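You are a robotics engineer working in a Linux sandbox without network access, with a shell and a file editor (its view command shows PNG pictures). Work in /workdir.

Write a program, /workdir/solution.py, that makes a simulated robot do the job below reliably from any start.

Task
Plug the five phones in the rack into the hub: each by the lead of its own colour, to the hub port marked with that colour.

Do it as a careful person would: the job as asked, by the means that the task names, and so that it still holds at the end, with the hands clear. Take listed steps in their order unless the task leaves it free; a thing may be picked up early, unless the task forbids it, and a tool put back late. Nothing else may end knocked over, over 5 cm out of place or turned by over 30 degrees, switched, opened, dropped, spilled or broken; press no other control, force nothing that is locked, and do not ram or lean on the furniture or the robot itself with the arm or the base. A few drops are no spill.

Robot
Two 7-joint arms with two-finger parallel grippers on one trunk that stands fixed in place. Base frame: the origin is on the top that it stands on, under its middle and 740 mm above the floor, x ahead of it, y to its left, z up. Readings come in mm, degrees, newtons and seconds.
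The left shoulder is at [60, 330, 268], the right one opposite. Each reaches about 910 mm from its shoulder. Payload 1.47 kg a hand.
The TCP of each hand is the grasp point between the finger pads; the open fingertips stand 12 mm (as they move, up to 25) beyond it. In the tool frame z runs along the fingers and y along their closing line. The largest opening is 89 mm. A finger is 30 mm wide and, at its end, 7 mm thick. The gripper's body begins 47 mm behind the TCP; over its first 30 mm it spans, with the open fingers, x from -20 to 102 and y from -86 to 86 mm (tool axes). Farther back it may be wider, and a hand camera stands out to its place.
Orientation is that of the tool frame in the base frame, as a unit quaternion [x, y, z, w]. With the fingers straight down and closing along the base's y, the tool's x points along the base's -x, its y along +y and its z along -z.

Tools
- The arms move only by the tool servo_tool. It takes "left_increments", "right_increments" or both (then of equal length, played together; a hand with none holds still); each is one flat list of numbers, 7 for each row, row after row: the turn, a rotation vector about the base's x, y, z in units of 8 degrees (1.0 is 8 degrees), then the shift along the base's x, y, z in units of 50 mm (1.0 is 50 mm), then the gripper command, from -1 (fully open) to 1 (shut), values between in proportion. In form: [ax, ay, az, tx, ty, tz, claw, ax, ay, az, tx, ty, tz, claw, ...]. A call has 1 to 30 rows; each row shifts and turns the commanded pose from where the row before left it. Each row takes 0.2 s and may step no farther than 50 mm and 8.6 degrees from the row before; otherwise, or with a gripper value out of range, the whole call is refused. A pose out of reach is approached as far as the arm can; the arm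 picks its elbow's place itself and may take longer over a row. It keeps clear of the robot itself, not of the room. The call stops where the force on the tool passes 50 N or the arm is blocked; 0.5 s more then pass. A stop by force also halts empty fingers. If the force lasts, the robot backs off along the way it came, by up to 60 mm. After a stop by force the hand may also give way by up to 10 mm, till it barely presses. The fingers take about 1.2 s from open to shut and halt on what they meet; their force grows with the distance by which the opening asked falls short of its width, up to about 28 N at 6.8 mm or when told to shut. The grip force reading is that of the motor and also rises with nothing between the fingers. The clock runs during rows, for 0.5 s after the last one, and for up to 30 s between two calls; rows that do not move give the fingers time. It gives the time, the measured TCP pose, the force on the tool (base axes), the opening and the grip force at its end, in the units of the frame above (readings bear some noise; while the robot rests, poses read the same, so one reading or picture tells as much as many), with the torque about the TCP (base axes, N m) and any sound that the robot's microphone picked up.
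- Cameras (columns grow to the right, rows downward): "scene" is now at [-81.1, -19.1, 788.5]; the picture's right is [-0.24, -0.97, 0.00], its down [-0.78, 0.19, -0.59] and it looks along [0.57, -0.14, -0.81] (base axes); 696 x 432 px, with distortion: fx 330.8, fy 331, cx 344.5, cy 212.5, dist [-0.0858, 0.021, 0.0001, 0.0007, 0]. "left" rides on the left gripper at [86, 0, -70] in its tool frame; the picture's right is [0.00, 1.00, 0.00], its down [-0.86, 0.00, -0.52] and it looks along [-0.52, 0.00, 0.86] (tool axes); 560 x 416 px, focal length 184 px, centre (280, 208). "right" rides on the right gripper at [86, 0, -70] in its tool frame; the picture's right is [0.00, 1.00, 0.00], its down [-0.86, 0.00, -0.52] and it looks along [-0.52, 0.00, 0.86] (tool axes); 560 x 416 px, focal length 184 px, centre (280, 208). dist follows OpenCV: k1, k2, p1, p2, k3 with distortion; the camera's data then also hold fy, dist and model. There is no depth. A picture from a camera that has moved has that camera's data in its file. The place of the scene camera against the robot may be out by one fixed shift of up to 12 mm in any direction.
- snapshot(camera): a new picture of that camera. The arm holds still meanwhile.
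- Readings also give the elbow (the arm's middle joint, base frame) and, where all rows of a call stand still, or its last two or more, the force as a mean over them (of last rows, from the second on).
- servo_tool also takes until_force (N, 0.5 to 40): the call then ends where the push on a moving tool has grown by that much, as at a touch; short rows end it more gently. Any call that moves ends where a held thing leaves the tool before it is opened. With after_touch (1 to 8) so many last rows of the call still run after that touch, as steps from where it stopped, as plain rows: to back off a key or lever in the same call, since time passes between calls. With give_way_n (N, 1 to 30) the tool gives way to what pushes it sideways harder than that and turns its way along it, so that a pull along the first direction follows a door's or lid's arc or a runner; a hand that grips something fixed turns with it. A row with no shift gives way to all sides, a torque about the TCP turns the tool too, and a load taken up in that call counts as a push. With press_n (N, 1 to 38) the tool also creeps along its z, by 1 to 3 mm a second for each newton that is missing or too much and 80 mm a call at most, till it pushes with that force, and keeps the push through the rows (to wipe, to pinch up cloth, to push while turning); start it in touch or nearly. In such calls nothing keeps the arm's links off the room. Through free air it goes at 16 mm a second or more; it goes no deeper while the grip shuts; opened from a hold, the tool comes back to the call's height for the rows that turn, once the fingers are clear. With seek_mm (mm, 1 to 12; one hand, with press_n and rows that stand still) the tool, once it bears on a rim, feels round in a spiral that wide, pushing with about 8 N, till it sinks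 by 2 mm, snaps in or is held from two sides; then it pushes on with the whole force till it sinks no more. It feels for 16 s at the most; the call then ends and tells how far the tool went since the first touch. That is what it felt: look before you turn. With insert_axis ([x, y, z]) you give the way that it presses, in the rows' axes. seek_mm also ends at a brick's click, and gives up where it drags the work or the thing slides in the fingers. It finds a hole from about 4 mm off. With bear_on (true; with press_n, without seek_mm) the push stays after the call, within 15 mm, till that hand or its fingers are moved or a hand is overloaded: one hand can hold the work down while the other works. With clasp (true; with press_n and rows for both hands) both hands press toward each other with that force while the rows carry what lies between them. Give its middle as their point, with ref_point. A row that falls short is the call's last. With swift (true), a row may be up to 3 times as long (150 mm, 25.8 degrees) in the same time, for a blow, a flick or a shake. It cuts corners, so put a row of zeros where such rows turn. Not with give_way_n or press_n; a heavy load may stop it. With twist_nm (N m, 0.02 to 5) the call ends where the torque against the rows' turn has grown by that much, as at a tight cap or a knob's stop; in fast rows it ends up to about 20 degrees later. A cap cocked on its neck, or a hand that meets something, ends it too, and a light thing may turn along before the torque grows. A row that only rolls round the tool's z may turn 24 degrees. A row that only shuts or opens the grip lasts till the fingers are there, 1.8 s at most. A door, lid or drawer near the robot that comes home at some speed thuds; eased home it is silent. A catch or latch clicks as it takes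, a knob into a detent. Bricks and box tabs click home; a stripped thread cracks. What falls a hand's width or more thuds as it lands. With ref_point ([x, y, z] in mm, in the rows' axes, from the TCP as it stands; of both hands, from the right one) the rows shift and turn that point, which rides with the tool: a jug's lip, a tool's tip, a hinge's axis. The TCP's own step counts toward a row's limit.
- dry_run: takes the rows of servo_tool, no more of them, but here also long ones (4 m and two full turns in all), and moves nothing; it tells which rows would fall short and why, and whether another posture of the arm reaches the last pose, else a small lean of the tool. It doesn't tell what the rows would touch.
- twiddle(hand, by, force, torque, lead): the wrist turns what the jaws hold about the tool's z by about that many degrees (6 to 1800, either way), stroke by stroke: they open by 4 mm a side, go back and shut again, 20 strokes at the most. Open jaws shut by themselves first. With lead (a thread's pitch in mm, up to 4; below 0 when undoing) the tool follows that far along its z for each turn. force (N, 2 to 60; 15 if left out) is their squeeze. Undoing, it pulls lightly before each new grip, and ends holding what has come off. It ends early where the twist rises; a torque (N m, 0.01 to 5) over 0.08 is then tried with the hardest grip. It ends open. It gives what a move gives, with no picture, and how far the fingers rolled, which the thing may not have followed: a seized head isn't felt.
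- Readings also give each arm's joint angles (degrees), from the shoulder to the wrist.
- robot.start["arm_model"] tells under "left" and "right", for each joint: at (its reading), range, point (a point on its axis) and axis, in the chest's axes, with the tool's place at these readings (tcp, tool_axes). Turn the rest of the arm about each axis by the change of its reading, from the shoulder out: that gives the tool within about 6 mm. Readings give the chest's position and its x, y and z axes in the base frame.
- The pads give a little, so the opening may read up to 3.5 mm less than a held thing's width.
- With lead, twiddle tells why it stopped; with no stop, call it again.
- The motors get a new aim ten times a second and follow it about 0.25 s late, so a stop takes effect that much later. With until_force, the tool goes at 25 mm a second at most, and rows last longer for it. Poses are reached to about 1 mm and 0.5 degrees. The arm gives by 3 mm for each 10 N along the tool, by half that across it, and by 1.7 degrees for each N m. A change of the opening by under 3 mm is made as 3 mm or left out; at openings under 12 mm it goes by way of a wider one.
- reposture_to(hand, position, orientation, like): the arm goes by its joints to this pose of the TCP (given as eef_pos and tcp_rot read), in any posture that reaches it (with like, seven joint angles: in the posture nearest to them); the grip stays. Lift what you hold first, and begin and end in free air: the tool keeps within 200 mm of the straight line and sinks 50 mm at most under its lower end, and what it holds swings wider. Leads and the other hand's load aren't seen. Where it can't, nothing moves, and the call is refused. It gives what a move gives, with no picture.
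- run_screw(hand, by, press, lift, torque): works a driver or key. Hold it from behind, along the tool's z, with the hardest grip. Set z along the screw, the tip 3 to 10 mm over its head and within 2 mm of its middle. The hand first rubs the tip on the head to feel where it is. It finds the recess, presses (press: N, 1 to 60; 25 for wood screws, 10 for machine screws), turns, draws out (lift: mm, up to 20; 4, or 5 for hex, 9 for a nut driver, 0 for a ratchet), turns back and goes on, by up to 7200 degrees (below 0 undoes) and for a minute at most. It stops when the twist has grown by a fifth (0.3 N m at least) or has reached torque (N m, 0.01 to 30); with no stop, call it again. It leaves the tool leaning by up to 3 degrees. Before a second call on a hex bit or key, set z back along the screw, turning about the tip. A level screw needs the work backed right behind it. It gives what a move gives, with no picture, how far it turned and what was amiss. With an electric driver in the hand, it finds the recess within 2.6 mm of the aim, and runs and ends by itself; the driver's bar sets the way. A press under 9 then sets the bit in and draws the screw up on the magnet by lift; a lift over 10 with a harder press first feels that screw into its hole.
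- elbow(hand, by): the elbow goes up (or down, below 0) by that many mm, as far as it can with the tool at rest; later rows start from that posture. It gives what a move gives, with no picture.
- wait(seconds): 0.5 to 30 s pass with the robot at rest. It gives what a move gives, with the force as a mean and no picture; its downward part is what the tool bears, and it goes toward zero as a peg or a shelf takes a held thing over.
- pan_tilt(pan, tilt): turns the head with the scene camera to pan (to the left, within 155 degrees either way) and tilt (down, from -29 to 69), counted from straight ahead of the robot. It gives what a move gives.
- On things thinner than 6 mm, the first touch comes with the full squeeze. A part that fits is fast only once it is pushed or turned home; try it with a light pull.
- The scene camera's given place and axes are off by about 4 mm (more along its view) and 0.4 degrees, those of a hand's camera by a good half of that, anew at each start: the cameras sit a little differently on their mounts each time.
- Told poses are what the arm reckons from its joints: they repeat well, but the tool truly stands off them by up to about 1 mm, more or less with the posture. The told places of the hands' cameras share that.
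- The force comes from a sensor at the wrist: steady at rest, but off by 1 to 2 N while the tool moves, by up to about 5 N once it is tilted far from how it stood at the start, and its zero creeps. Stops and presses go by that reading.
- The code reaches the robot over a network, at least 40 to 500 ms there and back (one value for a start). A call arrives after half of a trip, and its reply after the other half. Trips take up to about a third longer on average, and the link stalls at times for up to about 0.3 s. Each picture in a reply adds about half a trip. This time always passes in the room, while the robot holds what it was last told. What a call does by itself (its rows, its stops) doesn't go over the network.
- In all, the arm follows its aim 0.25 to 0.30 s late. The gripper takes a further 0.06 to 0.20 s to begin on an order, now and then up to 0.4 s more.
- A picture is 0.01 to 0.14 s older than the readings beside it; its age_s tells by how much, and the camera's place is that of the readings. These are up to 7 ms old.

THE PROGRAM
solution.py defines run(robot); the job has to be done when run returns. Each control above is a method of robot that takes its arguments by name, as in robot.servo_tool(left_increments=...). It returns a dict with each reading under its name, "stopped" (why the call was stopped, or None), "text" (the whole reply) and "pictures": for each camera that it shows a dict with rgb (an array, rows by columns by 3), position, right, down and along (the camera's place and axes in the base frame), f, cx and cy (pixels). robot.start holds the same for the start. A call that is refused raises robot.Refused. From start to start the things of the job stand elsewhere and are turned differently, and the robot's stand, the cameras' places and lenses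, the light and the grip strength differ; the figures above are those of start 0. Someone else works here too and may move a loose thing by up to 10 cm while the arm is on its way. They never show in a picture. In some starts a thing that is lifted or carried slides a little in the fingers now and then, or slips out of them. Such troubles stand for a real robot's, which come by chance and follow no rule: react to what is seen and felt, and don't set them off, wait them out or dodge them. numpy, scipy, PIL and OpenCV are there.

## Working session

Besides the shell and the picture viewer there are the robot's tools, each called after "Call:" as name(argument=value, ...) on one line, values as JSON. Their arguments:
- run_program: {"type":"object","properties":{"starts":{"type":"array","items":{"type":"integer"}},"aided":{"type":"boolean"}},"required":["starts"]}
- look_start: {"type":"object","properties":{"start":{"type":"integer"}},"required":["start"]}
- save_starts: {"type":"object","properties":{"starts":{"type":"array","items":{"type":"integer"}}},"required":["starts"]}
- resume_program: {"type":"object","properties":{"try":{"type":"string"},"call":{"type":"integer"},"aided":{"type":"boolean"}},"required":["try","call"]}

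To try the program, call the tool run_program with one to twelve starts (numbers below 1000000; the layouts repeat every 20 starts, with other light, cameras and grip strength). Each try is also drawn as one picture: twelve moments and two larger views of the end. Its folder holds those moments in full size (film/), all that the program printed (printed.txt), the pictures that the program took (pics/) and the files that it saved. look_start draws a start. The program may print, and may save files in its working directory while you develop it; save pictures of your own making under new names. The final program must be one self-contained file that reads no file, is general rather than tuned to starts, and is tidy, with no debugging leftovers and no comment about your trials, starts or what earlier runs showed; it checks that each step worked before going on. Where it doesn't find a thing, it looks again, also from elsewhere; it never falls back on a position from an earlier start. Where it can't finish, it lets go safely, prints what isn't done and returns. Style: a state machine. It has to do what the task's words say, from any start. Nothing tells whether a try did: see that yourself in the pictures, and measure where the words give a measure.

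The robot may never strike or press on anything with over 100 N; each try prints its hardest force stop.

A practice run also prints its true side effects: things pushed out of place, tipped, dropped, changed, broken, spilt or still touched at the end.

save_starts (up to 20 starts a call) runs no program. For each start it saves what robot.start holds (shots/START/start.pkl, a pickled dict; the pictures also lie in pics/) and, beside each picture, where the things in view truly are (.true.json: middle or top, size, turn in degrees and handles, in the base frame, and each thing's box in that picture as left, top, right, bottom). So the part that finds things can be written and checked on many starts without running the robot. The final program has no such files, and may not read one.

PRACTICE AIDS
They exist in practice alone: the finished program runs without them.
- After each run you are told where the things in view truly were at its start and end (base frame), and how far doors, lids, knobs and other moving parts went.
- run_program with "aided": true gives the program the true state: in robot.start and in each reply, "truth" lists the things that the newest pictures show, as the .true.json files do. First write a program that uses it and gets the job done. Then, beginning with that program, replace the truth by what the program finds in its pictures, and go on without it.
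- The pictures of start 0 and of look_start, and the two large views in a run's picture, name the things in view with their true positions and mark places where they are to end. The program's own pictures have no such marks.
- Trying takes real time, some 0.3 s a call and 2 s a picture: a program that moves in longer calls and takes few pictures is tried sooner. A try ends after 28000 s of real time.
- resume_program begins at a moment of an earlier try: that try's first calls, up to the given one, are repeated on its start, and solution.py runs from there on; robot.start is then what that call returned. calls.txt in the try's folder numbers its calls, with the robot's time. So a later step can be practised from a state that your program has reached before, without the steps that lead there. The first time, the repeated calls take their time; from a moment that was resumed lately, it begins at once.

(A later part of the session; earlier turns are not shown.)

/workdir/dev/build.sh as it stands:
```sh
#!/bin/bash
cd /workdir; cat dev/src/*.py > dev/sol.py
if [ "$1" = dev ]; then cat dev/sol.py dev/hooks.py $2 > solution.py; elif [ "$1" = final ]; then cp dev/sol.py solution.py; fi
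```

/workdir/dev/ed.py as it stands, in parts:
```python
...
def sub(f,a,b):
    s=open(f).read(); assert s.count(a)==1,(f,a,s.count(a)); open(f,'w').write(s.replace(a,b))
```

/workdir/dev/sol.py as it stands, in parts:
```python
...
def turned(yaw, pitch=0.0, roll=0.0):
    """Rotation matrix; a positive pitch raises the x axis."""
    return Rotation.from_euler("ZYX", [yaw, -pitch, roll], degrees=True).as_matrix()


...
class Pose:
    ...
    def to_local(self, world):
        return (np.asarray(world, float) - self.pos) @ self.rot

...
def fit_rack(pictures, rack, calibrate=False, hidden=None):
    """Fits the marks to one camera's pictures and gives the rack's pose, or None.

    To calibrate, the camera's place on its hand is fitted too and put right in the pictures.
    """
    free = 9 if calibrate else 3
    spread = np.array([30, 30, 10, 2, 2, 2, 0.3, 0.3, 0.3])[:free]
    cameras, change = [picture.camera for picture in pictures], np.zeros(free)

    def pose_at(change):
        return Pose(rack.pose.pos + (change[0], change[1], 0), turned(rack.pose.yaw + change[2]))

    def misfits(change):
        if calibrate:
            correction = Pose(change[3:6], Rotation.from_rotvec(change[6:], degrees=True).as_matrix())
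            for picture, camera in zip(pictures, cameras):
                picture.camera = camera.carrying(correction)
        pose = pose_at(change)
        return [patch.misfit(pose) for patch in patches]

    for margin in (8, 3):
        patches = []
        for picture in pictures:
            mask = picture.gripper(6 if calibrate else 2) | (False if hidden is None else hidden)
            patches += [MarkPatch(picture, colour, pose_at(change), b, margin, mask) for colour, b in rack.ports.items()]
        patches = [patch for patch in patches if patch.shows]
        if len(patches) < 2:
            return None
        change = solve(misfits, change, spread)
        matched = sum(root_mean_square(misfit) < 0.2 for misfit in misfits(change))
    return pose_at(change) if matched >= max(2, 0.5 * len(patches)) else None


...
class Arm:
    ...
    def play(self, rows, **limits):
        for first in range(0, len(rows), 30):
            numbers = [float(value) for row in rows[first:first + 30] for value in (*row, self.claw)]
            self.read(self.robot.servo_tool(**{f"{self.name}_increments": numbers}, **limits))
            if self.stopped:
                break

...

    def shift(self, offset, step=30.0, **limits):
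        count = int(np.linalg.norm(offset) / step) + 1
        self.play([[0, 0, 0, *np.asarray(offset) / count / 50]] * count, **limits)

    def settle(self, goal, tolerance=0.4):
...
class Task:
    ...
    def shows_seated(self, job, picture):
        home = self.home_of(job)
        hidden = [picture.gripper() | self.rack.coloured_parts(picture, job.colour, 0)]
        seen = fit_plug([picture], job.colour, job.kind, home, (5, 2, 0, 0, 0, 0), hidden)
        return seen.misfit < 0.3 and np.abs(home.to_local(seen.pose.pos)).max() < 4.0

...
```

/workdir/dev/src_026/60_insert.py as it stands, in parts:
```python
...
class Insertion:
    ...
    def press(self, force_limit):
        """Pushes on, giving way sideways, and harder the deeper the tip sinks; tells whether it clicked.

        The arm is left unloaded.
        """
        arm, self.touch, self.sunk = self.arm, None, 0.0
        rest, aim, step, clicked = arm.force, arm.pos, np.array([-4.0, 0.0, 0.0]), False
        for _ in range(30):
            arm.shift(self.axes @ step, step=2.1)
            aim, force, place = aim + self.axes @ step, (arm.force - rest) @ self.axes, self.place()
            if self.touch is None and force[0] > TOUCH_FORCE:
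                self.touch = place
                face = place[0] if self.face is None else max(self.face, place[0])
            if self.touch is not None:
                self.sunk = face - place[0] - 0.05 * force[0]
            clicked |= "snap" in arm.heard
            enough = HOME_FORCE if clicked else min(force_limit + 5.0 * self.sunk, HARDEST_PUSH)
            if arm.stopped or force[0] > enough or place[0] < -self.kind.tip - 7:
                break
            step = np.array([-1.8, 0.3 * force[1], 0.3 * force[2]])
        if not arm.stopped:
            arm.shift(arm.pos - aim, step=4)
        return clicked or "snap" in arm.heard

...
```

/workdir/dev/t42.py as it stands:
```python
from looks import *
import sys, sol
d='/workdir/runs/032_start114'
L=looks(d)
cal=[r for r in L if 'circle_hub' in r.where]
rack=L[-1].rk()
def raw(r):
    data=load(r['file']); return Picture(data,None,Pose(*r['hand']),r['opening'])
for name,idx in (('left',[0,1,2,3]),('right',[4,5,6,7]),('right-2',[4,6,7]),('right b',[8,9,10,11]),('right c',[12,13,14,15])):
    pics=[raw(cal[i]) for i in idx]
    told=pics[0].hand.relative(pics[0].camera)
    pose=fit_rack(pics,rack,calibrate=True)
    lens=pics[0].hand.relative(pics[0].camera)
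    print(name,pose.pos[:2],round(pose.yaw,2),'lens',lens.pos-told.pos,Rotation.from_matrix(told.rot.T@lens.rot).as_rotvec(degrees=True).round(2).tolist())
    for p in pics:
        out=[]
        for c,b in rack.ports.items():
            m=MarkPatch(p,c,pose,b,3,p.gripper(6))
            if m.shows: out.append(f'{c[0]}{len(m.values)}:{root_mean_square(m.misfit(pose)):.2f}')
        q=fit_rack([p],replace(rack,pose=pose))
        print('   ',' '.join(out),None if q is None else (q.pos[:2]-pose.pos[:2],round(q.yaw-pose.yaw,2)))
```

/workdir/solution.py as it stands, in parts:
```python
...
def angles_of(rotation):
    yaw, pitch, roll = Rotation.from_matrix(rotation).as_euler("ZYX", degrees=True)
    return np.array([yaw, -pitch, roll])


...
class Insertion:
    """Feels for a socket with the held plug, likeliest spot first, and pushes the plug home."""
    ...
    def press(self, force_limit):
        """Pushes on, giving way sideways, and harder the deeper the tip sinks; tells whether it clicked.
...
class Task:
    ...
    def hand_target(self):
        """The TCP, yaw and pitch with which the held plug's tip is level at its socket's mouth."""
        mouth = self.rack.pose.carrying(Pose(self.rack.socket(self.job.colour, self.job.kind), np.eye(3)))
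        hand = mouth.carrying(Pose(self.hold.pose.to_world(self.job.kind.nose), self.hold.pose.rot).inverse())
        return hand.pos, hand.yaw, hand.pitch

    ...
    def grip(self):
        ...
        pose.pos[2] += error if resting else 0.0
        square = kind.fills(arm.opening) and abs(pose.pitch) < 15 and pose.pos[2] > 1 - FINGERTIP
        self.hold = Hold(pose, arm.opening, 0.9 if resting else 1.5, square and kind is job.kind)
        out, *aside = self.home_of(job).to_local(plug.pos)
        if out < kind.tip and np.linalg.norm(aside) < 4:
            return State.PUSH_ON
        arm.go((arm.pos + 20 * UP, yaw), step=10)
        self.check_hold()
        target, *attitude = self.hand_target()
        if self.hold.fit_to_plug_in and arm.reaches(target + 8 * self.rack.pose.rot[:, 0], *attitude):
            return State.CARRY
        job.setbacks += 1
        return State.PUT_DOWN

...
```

```bash
cd /workdir/dev; cp -r src src_032; cat ed.py; python - <<'EOF'
from ed import *
sub(R,'''    To calibrate, the camera's place on its hand is fitted too and put right in the pictures.
    """
    free = 9 if calibrate else 3
    spread = np.array([30, 30, 10, 2, 2, 2, 0.3, 0.3, 0.3])[:free]
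    cameras, change = [picture.camera for picture in pictures], np.zeros(free)

    def pose_at(change):
        return Pose(rack.pose.pos + (change[0], change[1], 0), turned(rack.pose.yaw + change[2]))

    def misfits(change):
        if calibrate:
            correction = Pose(change[3:6], Rotation.from_rotvec(change[6:], degrees=True).as_matrix())
''','''    To calibrate, the camera's place on its hand is fitted too and put right in the pictures.
    Otherwise the marks' height is left free, to take up what error remains in the camera's.
    """
    spread = (30, 30, 0, 10, 2, 2, 2, 0.3, 0.3, 0.3) if calibrate else (30, 30, 2, 10)
    cameras, change = [picture.camera for picture in pictures], np.zeros(len(spread))

    def pose_at(change):
        return Pose(rack.pose.pos + change[:3], turned(rack.pose.yaw + change[3]))

    def misfits(change):
        if calibrate:
            correction = Pose(change[4:7], Rotation.from_rotvec(change[7:], degrees=True).as_matrix())
''')
sub(R,'''    return pose_at(change) if matched >= max(2, 0.5 * len(patches)) else None''','''    change[2] = 0.0
    return pose_at(change) if matched >= max(2, 0.5 * len(patches)) else None''')
sub(R,'0.018 *','0.022 *')
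sub(T,'''        return seen.misfit < 0.3 and np.abs(home.to_local(seen.pose.pos)).max() < 4.0''','''        out, aside, _ = np.abs(home.to_local(seen.pose.pos))
        return seen.misfit < 0.3 and out < 4.0 and aside < 5.5''')
sub(A,'''    def shift(self, offset, step=30.0, **limits):
        count = int(np.linalg.norm(offset) / step) + 1
        self.play([[0, 0, 0, *np.asarray(offset) / count / 50]] * count, **limits)
''','''    def shift(self, offset, step=30.0, turn=np.zeros(3), **limits):
        """Moves the hand's aim by an offset and a small rotation vector."""
        count = int(max(np.linalg.norm(offset) / step, np.linalg.norm(turn) / 8)) + 1
        self.play([[*turn / count / 8, *np.asarray(offset) / count / 50]] * count, **limits)
''')
sub(I,'''        The arm is left unloaded.
        """
        arm, self.touch, self.sunk = self.arm, None, 0.0
        rest, aim, step, clicked = arm.force, arm.pos, np.array([-4.0, 0.0, 0.0]), False
        for _ in range(30):
            arm.shift(self.axes @ step, step=2.1)
            aim, force, place = aim + self.axes @ step, (arm.force - rest) @ self.axes, self.place()
''','''        The wrist is turned against its yielding, so that the plug does not jam. The arm is left unloaded.
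        """
        arm, self.touch, self.sunk = self.arm, None, 0.0
        rest, aim, step, clicked = arm.force, arm.pos, np.array([-4.0, 0.0, 0.0]), False
        wound = np.zeros(3)
        for _ in range(30):
            turn = 0.7 * Rotation.from_matrix(turned(*self.attitude) @ arm.hand.rot.T).as_rotvec(degrees=True)
            arm.shift(self.axes @ step, step=2.1, turn=turn)
            aim, wound = aim + self.axes @ step, wound + turn
            force, place = (arm.force - rest) @ self.axes, self.place()
''')
sub(I,'''            arm.shift(arm.pos - aim, step=4)''','''            arm.shift(arm.pos - aim, step=4, turn=-wound)''')
EOF
cat src/60_insert.py | sed -n 20,55p; cd ..; bash dev/build.sh dev; cd dev; python t42.py | grep lens
```

```text
G,P,R,PL,A,I,T,H=[f'/workdir/dev/src/{n}.py' for n in ('10_geometry','20_picture','30_rack','40_plug','50_arm','60_insert','70_task')]+['/workdir/dev/hooks.py']
def sub(f,a,b):
    s=open(f).read(); assert s.count(a)==1,(f,a,s.count(a)); open(f,'w').write(s.replace(a,b))
        gain = cv2.GaussianBlur(cv2.blur(self.belief, (7, 7)), (0, 0), 1.5)
        spot = np.unravel_index(gain.argmax(), gain.shape)
        return np.array([0.0, self.b[spot], self.z[spot]])

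    def press(self, force_limit):
        """Pushes on, giving way sideways, and harder the deeper the tip sinks; tells whether it clicked.

        The wrist is turned against its yielding, so that the plug does not jam. The arm is left unloaded.
        """
        arm, self.touch, self.sunk = self.arm, None, 0.0
        rest, aim, step, clicked = arm.force, arm.pos, np.array([-4.0, 0.0, 0.0]), False
        wound = np.zeros(3)
        for _ in range(30):
            turn = 0.7 * Rotation.from_matrix(turned(*self.attitude) @ arm.hand.rot.T).as_rotvec(degrees=True)
            arm.shift(self.axes @ step, step=2.1, turn=turn)
            aim, wound = aim + self.axes @ step, wound + turn
            force, place = (arm.force - rest) @ self.axes, self.place()
            if self.touch is None and force[0] > TOUCH_FORCE:
                self.touch = place
                face = place[0] if self.face is None else max(self.face, place[0])
            if self.touch is not None:
                self.sunk = face - place[0] - 0.05 * force[0]
            clicked |= "snap" in arm.heard
            enough = HOME_FORCE if clicked else min(force_limit + 5.0 * self.sunk, HARDEST_PUSH)
            if arm.stopped or force[0] > enough or place[0] < -self.kind.tip - 7:
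                break
            step = np.array([-1.8, 0.3 * force[1], 0.3 * force[2]])
        if not arm.stopped:
            arm.shift(arm.pos - aim, step=4, turn=-wound)
        return clicked or "snap" in arm.heard

    def probe(self, spot, force_limit):
        """Tries one spot, and learns from a miss."""
        arm = self.arm
        standoff = 4.0 if self.face is None else self.face + 3.0
        start = self.target + self.axes @ (spot + (standoff, 0.0, -0.4))
left [296.9  10.1] 13.76 lens [-4.4 -1.  -1.8] [-0.01, 0.07, 0.07]
right [297.8   8.8] 14.06 lens [-2.4 -2.9 -3.6] [-0.36, -0.34, -0.16]
right-2 [297.6   8.9] 13.83 lens [-2.6 -3.5 -3.4] [-0.35, -0.49, -0.05]
right b [297.2   9.6] 14.49 lens [-2.1 -2.9 -5.2] [-0.34, -0.3, -0.32]
right c [296.2   9.7] 14.38 lens [-2.  -2.6 -5.4] [-0.35, -0.21, -0.23]
```

```bash
cd /workdir/dev; python - <<'EOF'
from ed import *
sub(T,'''        target, *attitude = self.hand_target()
        Insertion(self.arm, self.job.kind, self.rack.pose.rot, target, attitude, (1.0, 1.0)).press(18.0)
''','''        target, attitude = self.hand_target()[0], angles_of(self.arm.hand.rot)
        Insertion(self.arm, self.job.kind, self.rack.pose.rot, target, attitude, (1.0, 1.0)).press(18.0)
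''')
EOF
cd ..; bash dev/build.sh dev; python -m py_compile solution.py && echo ok
```

```text
ok
```

Call:
run_program(starts=[114,117,124,123,125,126,127,128,129,130,131,134])

```text
start 114: the program ran to its end; ended at 663 s after 508 calls; force stops 0; side effects: none; picture: runs/033_start114/film.png
truly, at the start (base frame, mm): green lead middle [435.0, -474.0, 7.0]; green flat plug middle [292.0, -472.0, 9.0], turned 89.0 degrees; green small plug middle [577.0, -477.0, 9.0], turned -91.0 degrees; red lead middle [424.0, -436.0, 7.0]; red flat plug middle [568.0, -439.0, 9.0], turned -91.0 degrees; red small plug middle [283.0, -433.0, 9.0], turned 89.0 degrees; purple lead middle [436.0, -398.0, 7.0]; purple flat plug middle [292.0, -396.0, 9.0], turned 89.0 degrees; purple small plug middle [577.0, -401.0, 9.0], turned -91.0 degrees; blue lead middle [424.0, -360.0, 7.0]; blue flat plug middle [567.0, -362.0, 9.0], turned -91.0 degrees; blue small plug middle [282.0, -357.0, 9.0], turned 89.0 degrees; yellow lead middle [434.0, -322.0, 7.0]; yellow flat plug middle [291.0, -320.0, 9.0], turned 89.0 degrees; yellow small plug middle [576.0, -325.0, 9.0], turned -91.0 degrees; flashing hub middle [298.0, 10.0, 86.0], turned 104.0 degrees
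truly, at the end (base frame, mm): green lead middle [419.0, 115.0, 44.0]; green flat plug middle [313.0, 121.0, 88.0], turned 105.0 degrees; green small plug middle [417.0, 40.0, 49.0], turned 106.0 degrees; red lead middle [458.0, -48.0, 55.0]; red flat plug middle [350.0, -31.0, 88.0], turned 105.0 degrees; red small plug middle [459.0, -132.0, 49.0], turned 104.0 degrees; purple lead middle [414.0, 138.0, 55.0]; purple flat plug middle [326.0, 70.0, 88.0], turned 103.0 degrees; purple small plug middle [375.0, 210.0, 49.0], turned 105.0 degrees; blue lead middle [434.0, 63.0, 45.0]; blue flat plug middle [338.0, 19.0, 88.0], turned 102.0 degrees; blue small plug middle [396.0, 125.0, 49.0], turned 104.0 degrees; yellow lead middle [452.0, -23.0, 44.0]; yellow flat plug middle [363.0, -81.0, 88.0], turned 105.0 degrees; yellow small plug middle [438.0, -46.0, 49.0], turned 104.0 degrees; lead mat middle [430.0, -398.0, 3.0], turned 89.0 degrees
All five phones are plugged into the hub.
real 1440 cpu 19 sim 663 calls 508 probes 14

start 117: the program ran to its end; ended at 796 s after 501 calls; force stops 0; side effects: none; picture: runs/033_start117/film.png
truly, at the start (base frame, mm): green lead middle [489.0, -429.0, 7.0]; green flat plug middle [346.0, -436.0, 9.0], turned 93.0 degrees; green small plug middle [631.0, -422.0, 9.0], turned -87.0 degrees; red lead middle [476.0, -391.0, 7.0]; red flat plug middle [619.0, -384.0, 9.0], turned -87.0 degrees; red small plug middle [335.0, -398.0, 9.0], turned 93.0 degrees; purple lead middle [485.0, -353.0, 7.0]; purple flat plug middle [342.0, -360.0, 9.0], turned 93.0 degrees; purple small plug middle [626.0, -346.0, 9.0], turned -87.0 degrees; blue lead middle [470.0, -315.0, 7.0]; blue flat plug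 middle [614.0, -309.0, 9.0], turned -87.0 degrees; blue small plug middle [329.0, -322.0, 9.0], turned 93.0 degrees; yellow lead middle [479.0, -277.0, 7.0]; yellow flat plug middle [335.0, -284.0, 9.0], turned 93.0 degrees; yellow small plug middle [620.0, -270.0, 9.0], turned -87.0 degrees; flashing hub middle [332.0, 48.0, 86.0], turned 90.0 degrees
truly, at the end (base frame, mm): green lead middle [475.0, 122.0, 44.0]; green flat plug middle [374.0, 153.0, 88.0], turned 94.0 degrees; green small plug middle [455.0, 49.0, 49.0], turned 92.0 degrees; red lead middle [475.0, -47.0, 55.0]; red flat plug middle [374.0, -4.0, 88.0], turned 91.0 degrees; red small plug middle [456.0, -127.0, 49.0], turned 90.0 degrees; purple lead middle [475.0, 144.0, 56.0]; purple flat plug middle [373.0, 100.0, 88.0], turned 90.0 degrees; purple small plug middle [454.0, 225.0, 49.0], turned 91.0 degrees; blue lead middle [478.0, 68.0, 46.0]; blue flat plug middle [374.0, 48.0, 88.0], turned 89.0 degrees; blue small plug middle [454.0, 137.0, 49.0], turned 90.0 degrees; yellow lead middle [474.0, -21.0, 43.0]; yellow flat plug middle [374.0, -55.0, 88.0], turned 91.0 degrees; yellow small plug middle [456.0, -39.0, 49.0], turned 90.0 degrees; blue staff t-shirt middle [127.0, 552.0, 44.0], its own corners (two of the hem, then the upper outer ends) [[135.0, 458.0, 3.0], [108.0, 562.0, 2.0], [256.0, 471.0, 12.0], [68.0, 483.0, 1.0]], the middle of its top edge [159.0, 662.0, 4.0], 12% lying open
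All five phones are plugged into the hub.
real 1558 cpu 19 sim 796 calls 501 probes 11

start 124: the program ran to its end; ended at 711 s after 491 calls; force stops 0; side effects: none; picture: runs/033_start124/film.png
truly, at the start (base frame, mm): green lead middle [439.0, -352.0, 7.0]; green flat plug middle [295.0, -355.0, 9.0], turned 91.0 degrees; green small plug middle [580.0, -348.0, 9.0], turned -89.0 degrees; red lead middle [426.0, -314.0, 7.0]; red flat plug middle [570.0, -311.0, 9.0], turned -89.0 degrees; red small plug middle [285.0, -317.0, 9.0], turned 91.0 degrees; purple lead middle [436.0, -276.0, 7.0]; purple flat plug middle [293.0, -279.0, 9.0], turned 91.0 degrees; purple small plug middle [577.0, -272.0, 9.0], turned -89.0 degrees; blue lead middle [422.0, -238.0, 7.0]; blue flat plug middle [566.0, -235.0, 9.0], turned -89.0 degrees; blue small plug middle [281.0, -241.0, 9.0], turned 91.0 degrees; yellow lead middle [432.0, -200.0, 7.0]; yellow flat plug middle [288.0, -203.0, 9.0], turned 91.0 degrees; yellow small plug middle [573.0, -197.0, 9.0], turned -89.0 degrees; flashing hub middle [376.0, 127.0, 86.0], turned 105.0 degrees
truly, at the end (base frame, mm): green lead middle [496.0, 235.0, 44.0]; green flat plug middle [389.0, 239.0, 88.0], turned 107.0 degrees; green small plug middle [494.0, 159.0, 49.0], turned 106.0 degrees; red lead middle [539.0, 72.0, 54.0]; red flat plug middle [430.0, 88.0, 88.0], turned 106.0 degrees; red small plug middle [540.0, -11.0, 48.0], turned 105.0 degrees; purple lead middle [490.0, 256.0, 56.0]; purple flat plug middle [402.0, 188.0, 88.0], turned 104.0 degrees; purple small plug middle [449.0, 329.0, 49.0], turned 105.0 degrees; blue lead middle [511.0, 183.0, 45.0]; blue flat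 plug middle [416.0, 138.0, 88.0], turned 103.0 degrees; blue small plug middle [472.0, 245.0, 49.0], turned 104.0 degrees; yellow lead middle [530.0, 96.0, 43.0]; yellow flat plug middle [442.0, 38.0, 88.0], turned 106.0 degrees; yellow small plug middle [517.0, 74.0, 49.0], turned 105.0 degrees; cased phone middle [368.0, 307.0, 49.0], turned 105.0 degrees
All five phones are plugged into the hub.
real 1483 cpu 18 sim 710 calls 491 probes 12

start 123: the program ran to its end; ended at 643 s after 485 calls; force stops 0; side effects: none; picture: runs/033_start123/film.png
truly, at the start (base frame, mm): green lead middle [502.0, -433.0, 7.0]; green flat plug middle [359.0, -434.0, 9.0], turned 90.0 degrees; green small plug middle [643.0, -432.0, 9.0], turned -90.0 degrees; red lead middle [490.0, -395.0, 7.0]; red flat plug middle [633.0, -394.0, 9.0], turned -90.0 degrees; red small plug middle [349.0, -396.0, 9.0], turned 90.0 degrees; purple lead middle [501.0, -357.0, 7.0]; purple flat plug middle [357.0, -358.0, 9.0], turned 90.0 degrees; purple small plug middle [642.0, -356.0, 9.0], turned -90.0 degrees; blue lead middle [488.0, -319.0, 7.0]; blue flat plug middle [631.0, -318.0, 9.0], turned -90.0 degrees; blue small plug middle [346.0, -320.0, 9.0], turned 90.0 degrees; yellow lead middle [498.0, -281.0, 7.0]; yellow flat plug middle [354.0, -282.0, 9.0], turned 90.0 degrees; yellow small plug middle [639.0, -280.0, 9.0], turned -90.0 degrees; flashing hub middle [386.0, 57.0, 86.0], turned 88.0 degrees
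truly, at the end (base frame, mm): green lead middle [532.0, 124.0, 44.0]; green flat plug middle [432.0, 160.0, 88.0], turned 89.0 degrees; green small plug middle [509.0, 53.0, 49.0], turned 89.0 degrees; red lead middle [525.0, -43.0, 56.0]; red flat plug middle [426.0, 4.0, 88.0], turned 89.0 degrees; red small plug middle [502.0, -123.0, 49.0], turned 88.0 degrees; purple lead middle [533.0, 148.0, 56.0]; purple flat plug middle [430.0, 107.0, 88.0], turned 87.0 degrees; purple small plug middle [515.0, 229.0, 49.0], turned 88.0 degrees; blue lead middle [532.0, 71.0, 46.0]; blue flat plug middle [428.0, 56.0, 88.0], turned 87.0 degrees; blue small plug middle [512.0, 141.0, 49.0], turned 88.0 degrees; yellow lead middle [525.0, -17.0, 44.0]; yellow flat plug middle [424.0, -48.0, 88.0], turned 89.0 degrees; yellow small plug middle [506.0, -35.0, 49.0], turned 88.0 degrees; blue staff t-shirt middle [127.0, 552.0, 44.0], its own corners (two of the hem, then the upper outer ends) [[135.0, 458.0, 3.0], [108.0, 562.0, 2.0], [256.0, 471.0, 12.0], [68.0, 483.0, 1.0]], the middle of its top edge [159.0, 662.0, 4.0], 12% lying open
All five phones are plugged into the hub.
real 1364 cpu 19 sim 642 calls 485 probes 10

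start 125: the program ran to its end; ended at 715 s after 500 calls; force stops 0; side effects: none; picture: runs/033_start125/film.png
truly, at the start (base frame, mm): green lead middle [501.0, -424.0, 7.0]; green flat plug middle [357.0, -421.0, 9.0], turned 89.0 degrees; green small plug middle [642.0, -428.0, 9.0], turned -91.0 degrees; red lead middle [490.0, -386.0, 7.0]; red flat plug middle [633.0, -389.0, 9.0], turned -91.0 degrees; red small plug middle [349.0, -382.0, 9.0], turned 89.0 degrees; purple lead middle [502.0, -348.0, 7.0]; purple flat plug middle [358.0, -345.0, 9.0], turned 89.0 degrees; purple small plug middle [643.0, -352.0, 9.0], turned -91.0 degrees; blue lead middle [490.0, -310.0, 7.0]; blue flat plug middle [633.0, -313.0, 9.0], turned -91.0 degrees; blue small plug middle [348.0, -306.0, 9.0], turned 89.0 degrees; yellow lead middle [501.0, -272.0, 7.0]; yellow flat plug middle [357.0, -269.0, 9.0], turned 89.0 degrees; yellow small plug middle [642.0, -276.0, 9.0], turned -91.0 degrees; flashing hub middle [401.0, 82.0, 86.0], turned 80.0 degrees
truly, at the end (base frame, mm): green lead middle [555.0, 128.0, 44.0]; green flat plug middle [460.0, 178.0, 88.0], turned 81.0 degrees; green small plug middle [522.0, 62.0, 49.0], turned 81.0 degrees; red lead middle [525.0, -36.0, 55.0]; red flat plug middle [433.0, 24.0, 88.0], turned 81.0 degrees; red small plug middle [491.0, -112.0, 49.0], turned 80.0 degrees; purple lead middle [559.0, 151.0, 56.0]; purple flat plug middle [451.0, 126.0, 88.0], turned 78.0 degrees; purple small plug middle [553.0, 234.0, 49.0], turned 80.0 degrees; blue lead middle [548.0, 76.0, 45.0]; blue flat plug middle [442.0, 74.0, 88.0], turned 77.0 degrees; blue small plug middle [537.0, 148.0, 49.0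], turned 80.0 degrees; yellow lead middle [528.0, -11.0, 44.0]; yellow flat plug middle [424.0, -27.0, 88.0], turned 81.0 degrees; yellow small plug middle [507.0, -26.0, 49.0], turned 80.0 degrees; blue staff t-shirt middle [127.0, 552.0, 44.0], its own corners (two of the hem, then the upper outer ends) [[135.0, 458.0, 3.0], [108.0, 562.0, 2.0], [256.0, 471.0, 12.0], [68.0, 483.0, 1.0]], the middle of its top edge [159.0, 662.0, 4.0], 12% lying open
All five phones are plugged into the hub.
real 1482 cpu 19 sim 714 calls 500 probes 11

start 126: the program ran to its end; ended at 669 s after 480 calls; force stops 0; side effects: none; picture: runs/033_start126/film.png
truly, at the start (base frame, mm): green lead middle [468.0, -418.0, 7.0]; green flat plug middle [325.0, -409.0, 9.0], turned 87.0 degrees; green small plug middle [610.0, -427.0, 9.0], turned -94.0 degrees; red lead middle [459.0, -379.0, 7.0]; red flat plug middle [602.0, -388.0, 9.0], turned -94.0 degrees; red small plug middle [318.0, -371.0, 9.0], turned 86.0 degrees; purple lead middle [473.0, -342.0, 7.0]; purple flat plug middle [329.0, -333.0, 9.0], turned 87.0 degrees; purple small plug middle [613.0, -351.0, 9.0], turned -94.0 degrees; blue lead middle [462.0, -303.0, 7.0]; blue flat plug middle [605.0, -312.0, 9.0], turned -94.0 degrees; blue small plug middle [321.0, -295.0, 9.0], turned 86.0 degrees; yellow lead middle [474.0, -266.0, 7.0]; yellow flat plug middle [331.0, -257.0, 9.0], turned 87.0 degrees; yellow small plug middle [615.0, -275.0, 9.0], turned -94.0 degrees; flashing hub middle [365.0, 60.0, 86.0], turned 88.0 degrees
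truly, at the end (base frame, mm): green lead middle [510.0, 129.0, 44.0]; green flat plug middle [409.0, 163.0, 88.0], turned 89.0 degrees; green small plug middle [488.0, 57.0, 49.0], turned 89.0 degrees; red lead middle [505.0, -39.0, 56.0]; red flat plug middle [405.0, 7.0, 88.0], turned 89.0 degrees; red small plug middle [482.0, -119.0, 49.0], turned 88.0 degrees; purple lead middle [511.0, 152.0, 56.0]; purple flat plug middle [408.0, 111.0, 88.0], turned 88.0 degrees; purple small plug middle [493.0, 233.0, 49.0], turned 89.0 degrees; blue lead middle [511.0, 75.0, 46.0]; blue flat plug middle [406.0, 59.0, 88.0], turned 87.0 degrees; blue small plug middle [490.0, 145.0, 49.0], turned 88.0 degrees; yellow lead middle [505.0, -13.0, 44.0]; yellow flat plug middle [403.0, -45.0, 88.0], turned 89.0 degrees; yellow small plug middle [485.0, -31.0, 49.0], turned 88.0 degrees; blue staff t-shirt middle [127.0, 552.0, 44.0], its own corners (two of the hem, then the upper outer ends) [[135.0, 458.0, 3.0], [108.0, 562.0, 2.0], [256.0, 471.0, 12.0], [68.0, 483.0, 1.0]], the middle of its top edge [159.0, 662.0, 4.0], 12% lying open
All five phones are plugged into the hub.
real 1416 cpu 18 sim 669 calls 480 probes 10

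start 127: the program ran to its end; ended at 783 s after 487 calls; force stops 0; side effects: none; picture: runs/033_start127/film.png
truly, at the start (base frame, mm): green lead middle [464.0, -453.0, 7.0]; green flat plug middle [321.0, -449.0, 9.0], turned 88.0 degrees; green small plug middle [606.0, -457.0, 9.0], turned -92.0 degrees; red lead middle [454.0, -414.0, 7.0]; red flat plug middle [597.0, -419.0, 9.0], turned -92.0 degrees; red small plug middle [312.0, -410.0, 9.0], turned 88.0 degrees; purple lead middle [466.0, -377.0, 7.0]; purple flat plug middle [322.0, -373.0, 9.0], turned 88.0 degrees; purple small plug middle [607.0, -381.0, 9.0], turned -92.0 degrees; blue lead middle [454.0, -338.0, 7.0]; blue flat plug middle [597.0, -343.0, 9.0], turned -92.0 degrees; blue small plug middle [313.0, -334.0, 9.0], turned 88.0 degrees; yellow lead middle [465.0, -301.0, 7.0]; yellow flat plug middle [322.0, -297.0, 9.0], turned 88.0 degrees; yellow small plug middle [606.0, -305.0, 9.0], turned -92.0 degrees; flashing hub middle [357.0, 27.0, 86.0], turned 88.0 degrees
truly, at the end (base frame, mm): green lead middle [503.0, 95.0, 44.0]; green flat plug middle [402.0, 130.0, 88.0], turned 90.0 degrees; green small plug middle [480.0, 23.0, 49.0], turned 89.0 degrees; red lead middle [496.0, -73.0, 56.0]; red flat plug middle [397.0, -26.0, 88.0], turned 89.0 degrees; red small plug middle [474.0, -153.0, 49.0], turned 88.0 degrees; purple lead middle [504.0, 118.0, 56.0]; purple flat plug middle [400.0, 78.0, 88.0], turned 88.0 degrees; purple small plug middle [486.0, 199.0, 49.0], turned 88.0 degrees; blue lead middle [503.0, 41.0, 46.0]; blue flat plug middle [399.0, 25.0, 88.0], turned 87.0 degrees; blue small plug middle [483.0, 111.0, 49.0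], turned 88.0 degrees; yellow lead middle [496.0, -47.0, 44.0]; yellow flat plug middle [395.0, -78.0, 88.0], turned 89.0 degrees; yellow small plug middle [477.0, -65.0, 49.0], turned 88.0 degrees; blue staff t-shirt middle [77.0, 502.0, 44.0], its own corners (two of the hem, then the upper outer ends) [[85.0, 408.0, 3.0], [58.0, 512.0, 2.0], [206.0, 421.0, 12.0], [18.0, 433.0, 1.0]], the middle of its top edge [109.0, 612.0, 4.0], 12% lying open
All five phones are plugged into the hub.
real 1531 cpu 18 sim 783 calls 487 probes 11

start 128: the program ran to its end; ended at 749 s after 503 calls; force stops 0; side effects: none; picture: runs/033_start128/film.png
truly, at the start (base frame, mm): green lead middle [507.0, -421.0, 7.0]; green flat plug middle [364.0, -418.0, 9.0], turned 89.0 degrees; green small plug middle [648.0, -424.0, 9.0], turned -91.0 degrees; red lead middle [496.0, -382.0, 7.0]; red flat plug middle [639.0, -385.0, 9.0], turned -91.0 degrees; red small plug middle [355.0, -380.0, 9.0], turned 89.0 degrees; purple lead middle [508.0, -345.0, 7.0]; purple flat plug middle [364.0, -342.0, 9.0], turned 89.0 degrees; purple small plug middle [649.0, -348.0, 9.0], turned -91.0 degrees; blue lead middle [496.0, -306.0, 7.0]; blue flat plug middle [639.0, -309.0, 9.0], turned -91.0 degrees; blue small plug middle [354.0, -304.0, 9.0], turned 89.0 degrees; yellow lead middle [506.0, -269.0, 7.0]; yellow flat plug middle [363.0, -266.0, 9.0], turned 89.0 degrees; yellow small plug middle [648.0, -272.0, 9.0], turned -91.0 degrees; flashing hub middle [404.0, 90.0, 86.0], turned 88.0 degrees
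truly, at the end (base frame, mm): green lead middle [549.0, 158.0, 44.0]; green flat plug middle [448.0, 192.0, 88.0], turned 89.0 degrees; green small plug middle [526.0, 87.0, 49.0], turned 91.0 degrees; red lead middle [543.0, -11.0, 55.0]; red flat plug middle [443.0, 36.0, 88.0], turned 89.0 degrees; red small plug middle [520.0, -91.0, 49.0], turned 88.0 degrees; purple lead middle [550.0, 180.0, 56.0]; purple flat plug middle [447.0, 140.0, 88.0], turned 87.0 degrees; purple small plug middle [532.0, 262.0, 49.0], turned 88.0 degrees; blue lead middle [550.0, 104.0, 46.0]; blue flat plug middle [445.0, 88.0, 88.0], turned 87.0 degrees; blue small plug middle [529.0, 173.0, 49.0], turned 88.0 degrees; yellow lead middle [543.0, 15.0, 44.0]; yellow flat plug middle [442.0, -16.0, 88.0], turned 90.0 degrees; yellow small plug middle [523.0, -3.0, 49.0], turned 88.0 degrees; blue staff t-shirt middle [127.0, 552.0, 44.0], its own corners (two of the hem, then the upper outer ends) [[135.0, 458.0, 3.0], [108.0, 562.0, 2.0], [256.0, 471.0, 12.0], [68.0, 483.0, 1.0]], the middle of its top edge [159.0, 662.0, 4.0], 12% lying open
All five phones are plugged into the hub.
real 1517 cpu 19 sim 748 calls 503 probes 12

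start 129: the program ran to its end; ended at 683 s after 483 calls; force stops 0; side effects: none; picture: runs/033_start129/film.png
truly, at the start (base frame, mm): green lead middle [461.0, -372.0, 7.0]; green flat plug middle [318.0, -364.0, 9.0], turned 87.0 degrees; green small plug middle [603.0, -379.0, 9.0], turned -93.0 degrees; red lead middle [451.0, -333.0, 7.0]; red flat plug middle [595.0, -340.0, 9.0], turned -93.0 degrees; red small plug middle [310.0, -326.0, 9.0], turned 87.0 degrees; purple lead middle [465.0, -296.0, 7.0]; purple flat plug middle [321.0, -288.0, 9.0], turned 87.0 degrees; purple small plug middle [605.0, -303.0, 9.0], turned -93.0 degrees; blue lead middle [454.0, -257.0, 7.0]; blue flat plug middle [597.0, -264.0, 9.0], turned -93.0 degrees; blue small plug middle [312.0, -250.0, 9.0], turned 87.0 degrees; yellow lead middle [465.0, -220.0, 7.0]; yellow flat plug middle [322.0, -212.0, 9.0], turned 87.0 degrees; yellow small plug middle [606.0, -227.0, 9.0], turned -93.0 degrees; flashing hub middle [369.0, 120.0, 86.0], turned 80.0 degrees
truly, at the end (base frame, mm): green lead middle [523.0, 168.0, 44.0]; green flat plug middle [427.0, 216.0, 88.0], turned 81.0 degrees; green small plug middle [490.0, 100.0, 49.0], turned 84.0 degrees; red lead middle [494.0, 2.0, 56.0]; red flat plug middle [401.0, 62.0, 88.0], turned 81.0 degrees; red small plug middle [461.0, -74.0, 49.0], turned 81.0 degrees; purple lead middle [526.0, 190.0, 56.0]; purple flat plug middle [419.0, 164.0, 88.0], turned 79.0 degrees; purple small plug middle [519.0, 274.0, 49.0], turned 81.0 degrees; blue lead middle [516.0, 115.0, 46.0]; blue flat plug middle [410.0, 113.0, 88.0], turned 79.0 degrees; blue small plug middle [505.0, 187.0, 49.0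], turned 80.0 degrees; yellow lead middle [497.0, 28.0, 44.0]; yellow flat plug middle [393.0, 11.0, 88.0], turned 81.0 degrees; yellow small plug middle [475.0, 13.0, 49.0], turned 80.0 degrees; cased phone middle [437.0, 287.0, 49.0], turned 81.0 degrees
All five phones are plugged into the hub.
real 1405 cpu 18 sim 682 calls 483 probes 10

start 130: the program ran to its end; ended at 745 s after 508 calls; force stops 0; side effects: none; picture: runs/033_start130/film.png
truly, at the start (base frame, mm): green lead middle [513.0, -352.0, 7.0]; green flat plug middle [370.0, -354.0, 9.0], turned 91.0 degrees; green small plug middle [655.0, -349.0, 9.0], turned -89.0 degrees; red lead middle [501.0, -314.0, 7.0]; red flat plug middle [644.0, -312.0, 9.0], turned -89.0 degrees; red small plug middle [359.0, -316.0, 9.0], turned 91.0 degrees; purple lead middle [511.0, -276.0, 7.0]; purple flat plug middle [368.0, -278.0, 9.0], turned 91.0 degrees; purple small plug middle [652.0, -274.0, 9.0], turned -89.0 degrees; blue lead middle [498.0, -238.0, 7.0]; blue flat plug middle [641.0, -236.0, 9.0], turned -89.0 degrees; blue small plug middle [356.0, -240.0, 9.0], turned 91.0 degrees; yellow lead middle [507.0, -200.0, 7.0]; yellow flat plug middle [363.0, -202.0, 9.0], turned 91.0 degrees; yellow small plug middle [648.0, -198.0, 9.0], turned -89.0 degrees; flashing hub middle [343.0, 134.0, 86.0], turned 94.0 degrees
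truly, at the end (base frame, mm): green lead middle [482.0, 217.0, 43.0]; green flat plug middle [378.0, 241.0, 88.0], turned 95.0 degrees; green small plug middle [466.0, 143.0, 49.0], turned 97.0 degrees; red lead middle [492.0, 49.0, 56.0]; red flat plug middle [388.0, 85.0, 88.0], turned 95.0 degrees; red small plug middle [478.0, -33.0, 49.0], turned 95.0 degrees; purple lead middle [480.0, 239.0, 56.0]; purple flat plug middle [381.0, 188.0, 88.0], turned 93.0 degrees; purple small plug middle [454.0, 318.0, 49.0], turned 94.0 degrees; blue lead middle [491.0, 164.0, 50.0]; blue flat plug middle [385.0, 136.0, 88.0], turned 92.0 degrees; blue small plug middle [460.0, 230.0, 49.0], turned 93.0 degrees; yellow lead middle [490.0, 74.0, 44.0]; yellow flat plug middle [392.0, 33.0, 88.0], turned 95.0 degrees; yellow small plug middle [472.0, 54.0, 49.0], turned 94.0 degrees; cased phone middle [370.0, 312.0, 49.0], turned 94.0 degrees
Setback in GRIP: the fingers missed the plug
All five phones are plugged into the hub.
real 1435 cpu 20 sim 745 calls 508 probes 10

start 131: the program ran to its end; ended at 687 s after 470 calls; force stops 0; side effects: none; picture: runs/033_start131/film.png
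truly, at the start (base frame, mm): green lead middle [480.0, -412.0, 7.0]; green flat plug middle [337.0, -401.0, 9.0], turned 85.0 degrees; green small plug middle [621.0, -424.0, 9.0], turned -95.0 degrees; red lead middle [471.0, -373.0, 7.0]; red flat plug middle [614.0, -385.0, 9.0], turned -95.0 degrees; red small plug middle [330.0, -362.0, 9.0], turned 85.0 degrees; purple lead middle [486.0, -336.0, 7.0]; purple flat plug middle [342.0, -325.0, 9.0], turned 85.0 degrees; purple small plug middle [626.0, -348.0, 9.0], turned -95.0 degrees; blue lead middle [476.0, -297.0, 7.0]; blue flat plug middle [619.0, -309.0, 9.0], turned -95.0 degrees; blue small plug middle [335.0, -286.0, 9.0], turned 85.0 degrees; yellow lead middle [489.0, -260.0, 7.0]; yellow flat plug middle [346.0, -249.0, 9.0], turned 85.0 degrees; yellow small plug middle [629.0, -272.0, 9.0], turned -95.0 degrees; flashing hub middle [345.0, 58.0, 86.0], turned 102.0 degrees
truly, at the end (base frame, mm): green lead middle [471.0, 158.0, 44.0]; green flat plug middle [365.0, 168.0, 88.0], turned 103.0 degrees; green small plug middle [466.0, 83.0, 49.0], turned 103.0 degrees; red lead middle [504.0, -7.0, 55.0]; red flat plug middle [396.0, 15.0, 88.0], turned 102.0 degrees; red small plug middle [501.0, -90.0, 49.0], turned 101.0 degrees; purple lead middle [467.0, 180.0, 56.0]; purple flat plug middle [376.0, 117.0, 88.0], turned 100.0 degrees; purple small plug middle [430.0, 255.0, 49.0], turned 102.0 degrees; blue lead middle [487.0, 107.0, 51.0]; blue flat plug middle [386.0, 66.0, 88.0], turned 100.0 degrees; blue small plug middle [448.0, 169.0, 49.0], turned 101.0 degrees; yellow lead middle [498.0, 18.0, 44.0]; yellow flat plug middle [407.0, -35.0, 88.0], turned 103.0 degrees;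 yellow small plug middle [483.0, -4.0, 49.0], turned 102.0 degrees; blue staff t-shirt middle [127.0, 552.0, 44.0], its own corners (two of the hem, then the upper outer ends) [[135.0, 458.0, 3.0], [108.0, 562.0, 2.0], [256.0, 471.0, 12.0], [68.0, 483.0, 1.0]], the middle of its top edge [159.0, 662.0, 4.0], 12% lying open
All five phones are plugged into the hub.
real 1393 cpu 18 sim 687 calls 470 probes 10

start 134: the program ran to its end; ended at 832 s after 617 calls; force stops 0; side effects: none; picture: runs/033_start134/film.png
truly, at the start (base frame, mm): green lead middle [435.0, -474.0, 7.0]; green flat plug middle [292.0, -472.0, 9.0], turned 89.0 degrees; green small plug middle [577.0, -477.0, 9.0], turned -91.0 degrees; red lead middle [424.0, -436.0, 7.0]; red flat plug middle [568.0, -439.0, 9.0], turned -91.0 degrees; red small plug middle [283.0, -434.0, 9.0], turned 89.0 degrees; purple lead middle [436.0, -398.0, 7.0]; purple flat plug middle [292.0, -396.0, 9.0], turned 89.0 degrees; purple small plug middle [577.0, -401.0, 9.0], turned -91.0 degrees; blue lead middle [424.0, -360.0, 7.0]; blue flat plug middle [567.0, -363.0, 9.0], turned -91.0 degrees; blue small plug middle [282.0, -357.0, 9.0], turned 89.0 degrees; yellow lead middle [434.0, -322.0, 7.0]; yellow flat plug middle [291.0, -320.0, 9.0], turned 89.0 degrees; yellow small plug middle [575.0, -325.0, 9.0], turned -91.0 degrees; flashing hub middle [298.0, 10.0, 86.0], turned 104.0 degrees
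truly, at the end (base frame, mm): green lead middle [420.0, 114.0, 43.0]; green flat plug middle [313.0, 121.0, 88.0], turned 104.0 degrees; green small plug middle [417.0, 40.0, 49.0], turned 105.0 degrees; red lead middle [458.0, -51.0, 53.0]; red flat plug middle [350.0, -31.0, 88.0], turned 104.0 degrees; red small plug middle [459.0, -132.0, 48.0], turned 104.0 degrees; purple lead middle [414.0, 137.0, 55.0]; purple flat plug middle [326.0, 70.0, 88.0], turned 103.0 degrees; purple small plug middle [374.0, 211.0, 49.0], turned 105.0 degrees; blue lead middle [434.0, 63.0, 45.0]; blue flat plug middle [338.0, 19.0, 88.0], turned 102.0 degrees; blue small plug middle [395.0, 125.0, 49.0], turned 103.0 degrees; yellow lead middle [452.0, -23.0, 43.0]; yellow flat plug middle [363.0, -81.0, 88.0], turned 106.0 degrees; yellow small plug middle [438.0, -46.0, 49.0], turned 104.0 degrees; lead mat middle [430.0, -398.0, 3.0], turned 89.0 degrees
Setback in PUSH: the right arm was held up
Setback in PUT_DOWN: the right arm was held up
All five phones are plugged into the hub.
real 1760 cpu 23 sim 832 calls 617 probes 15
```

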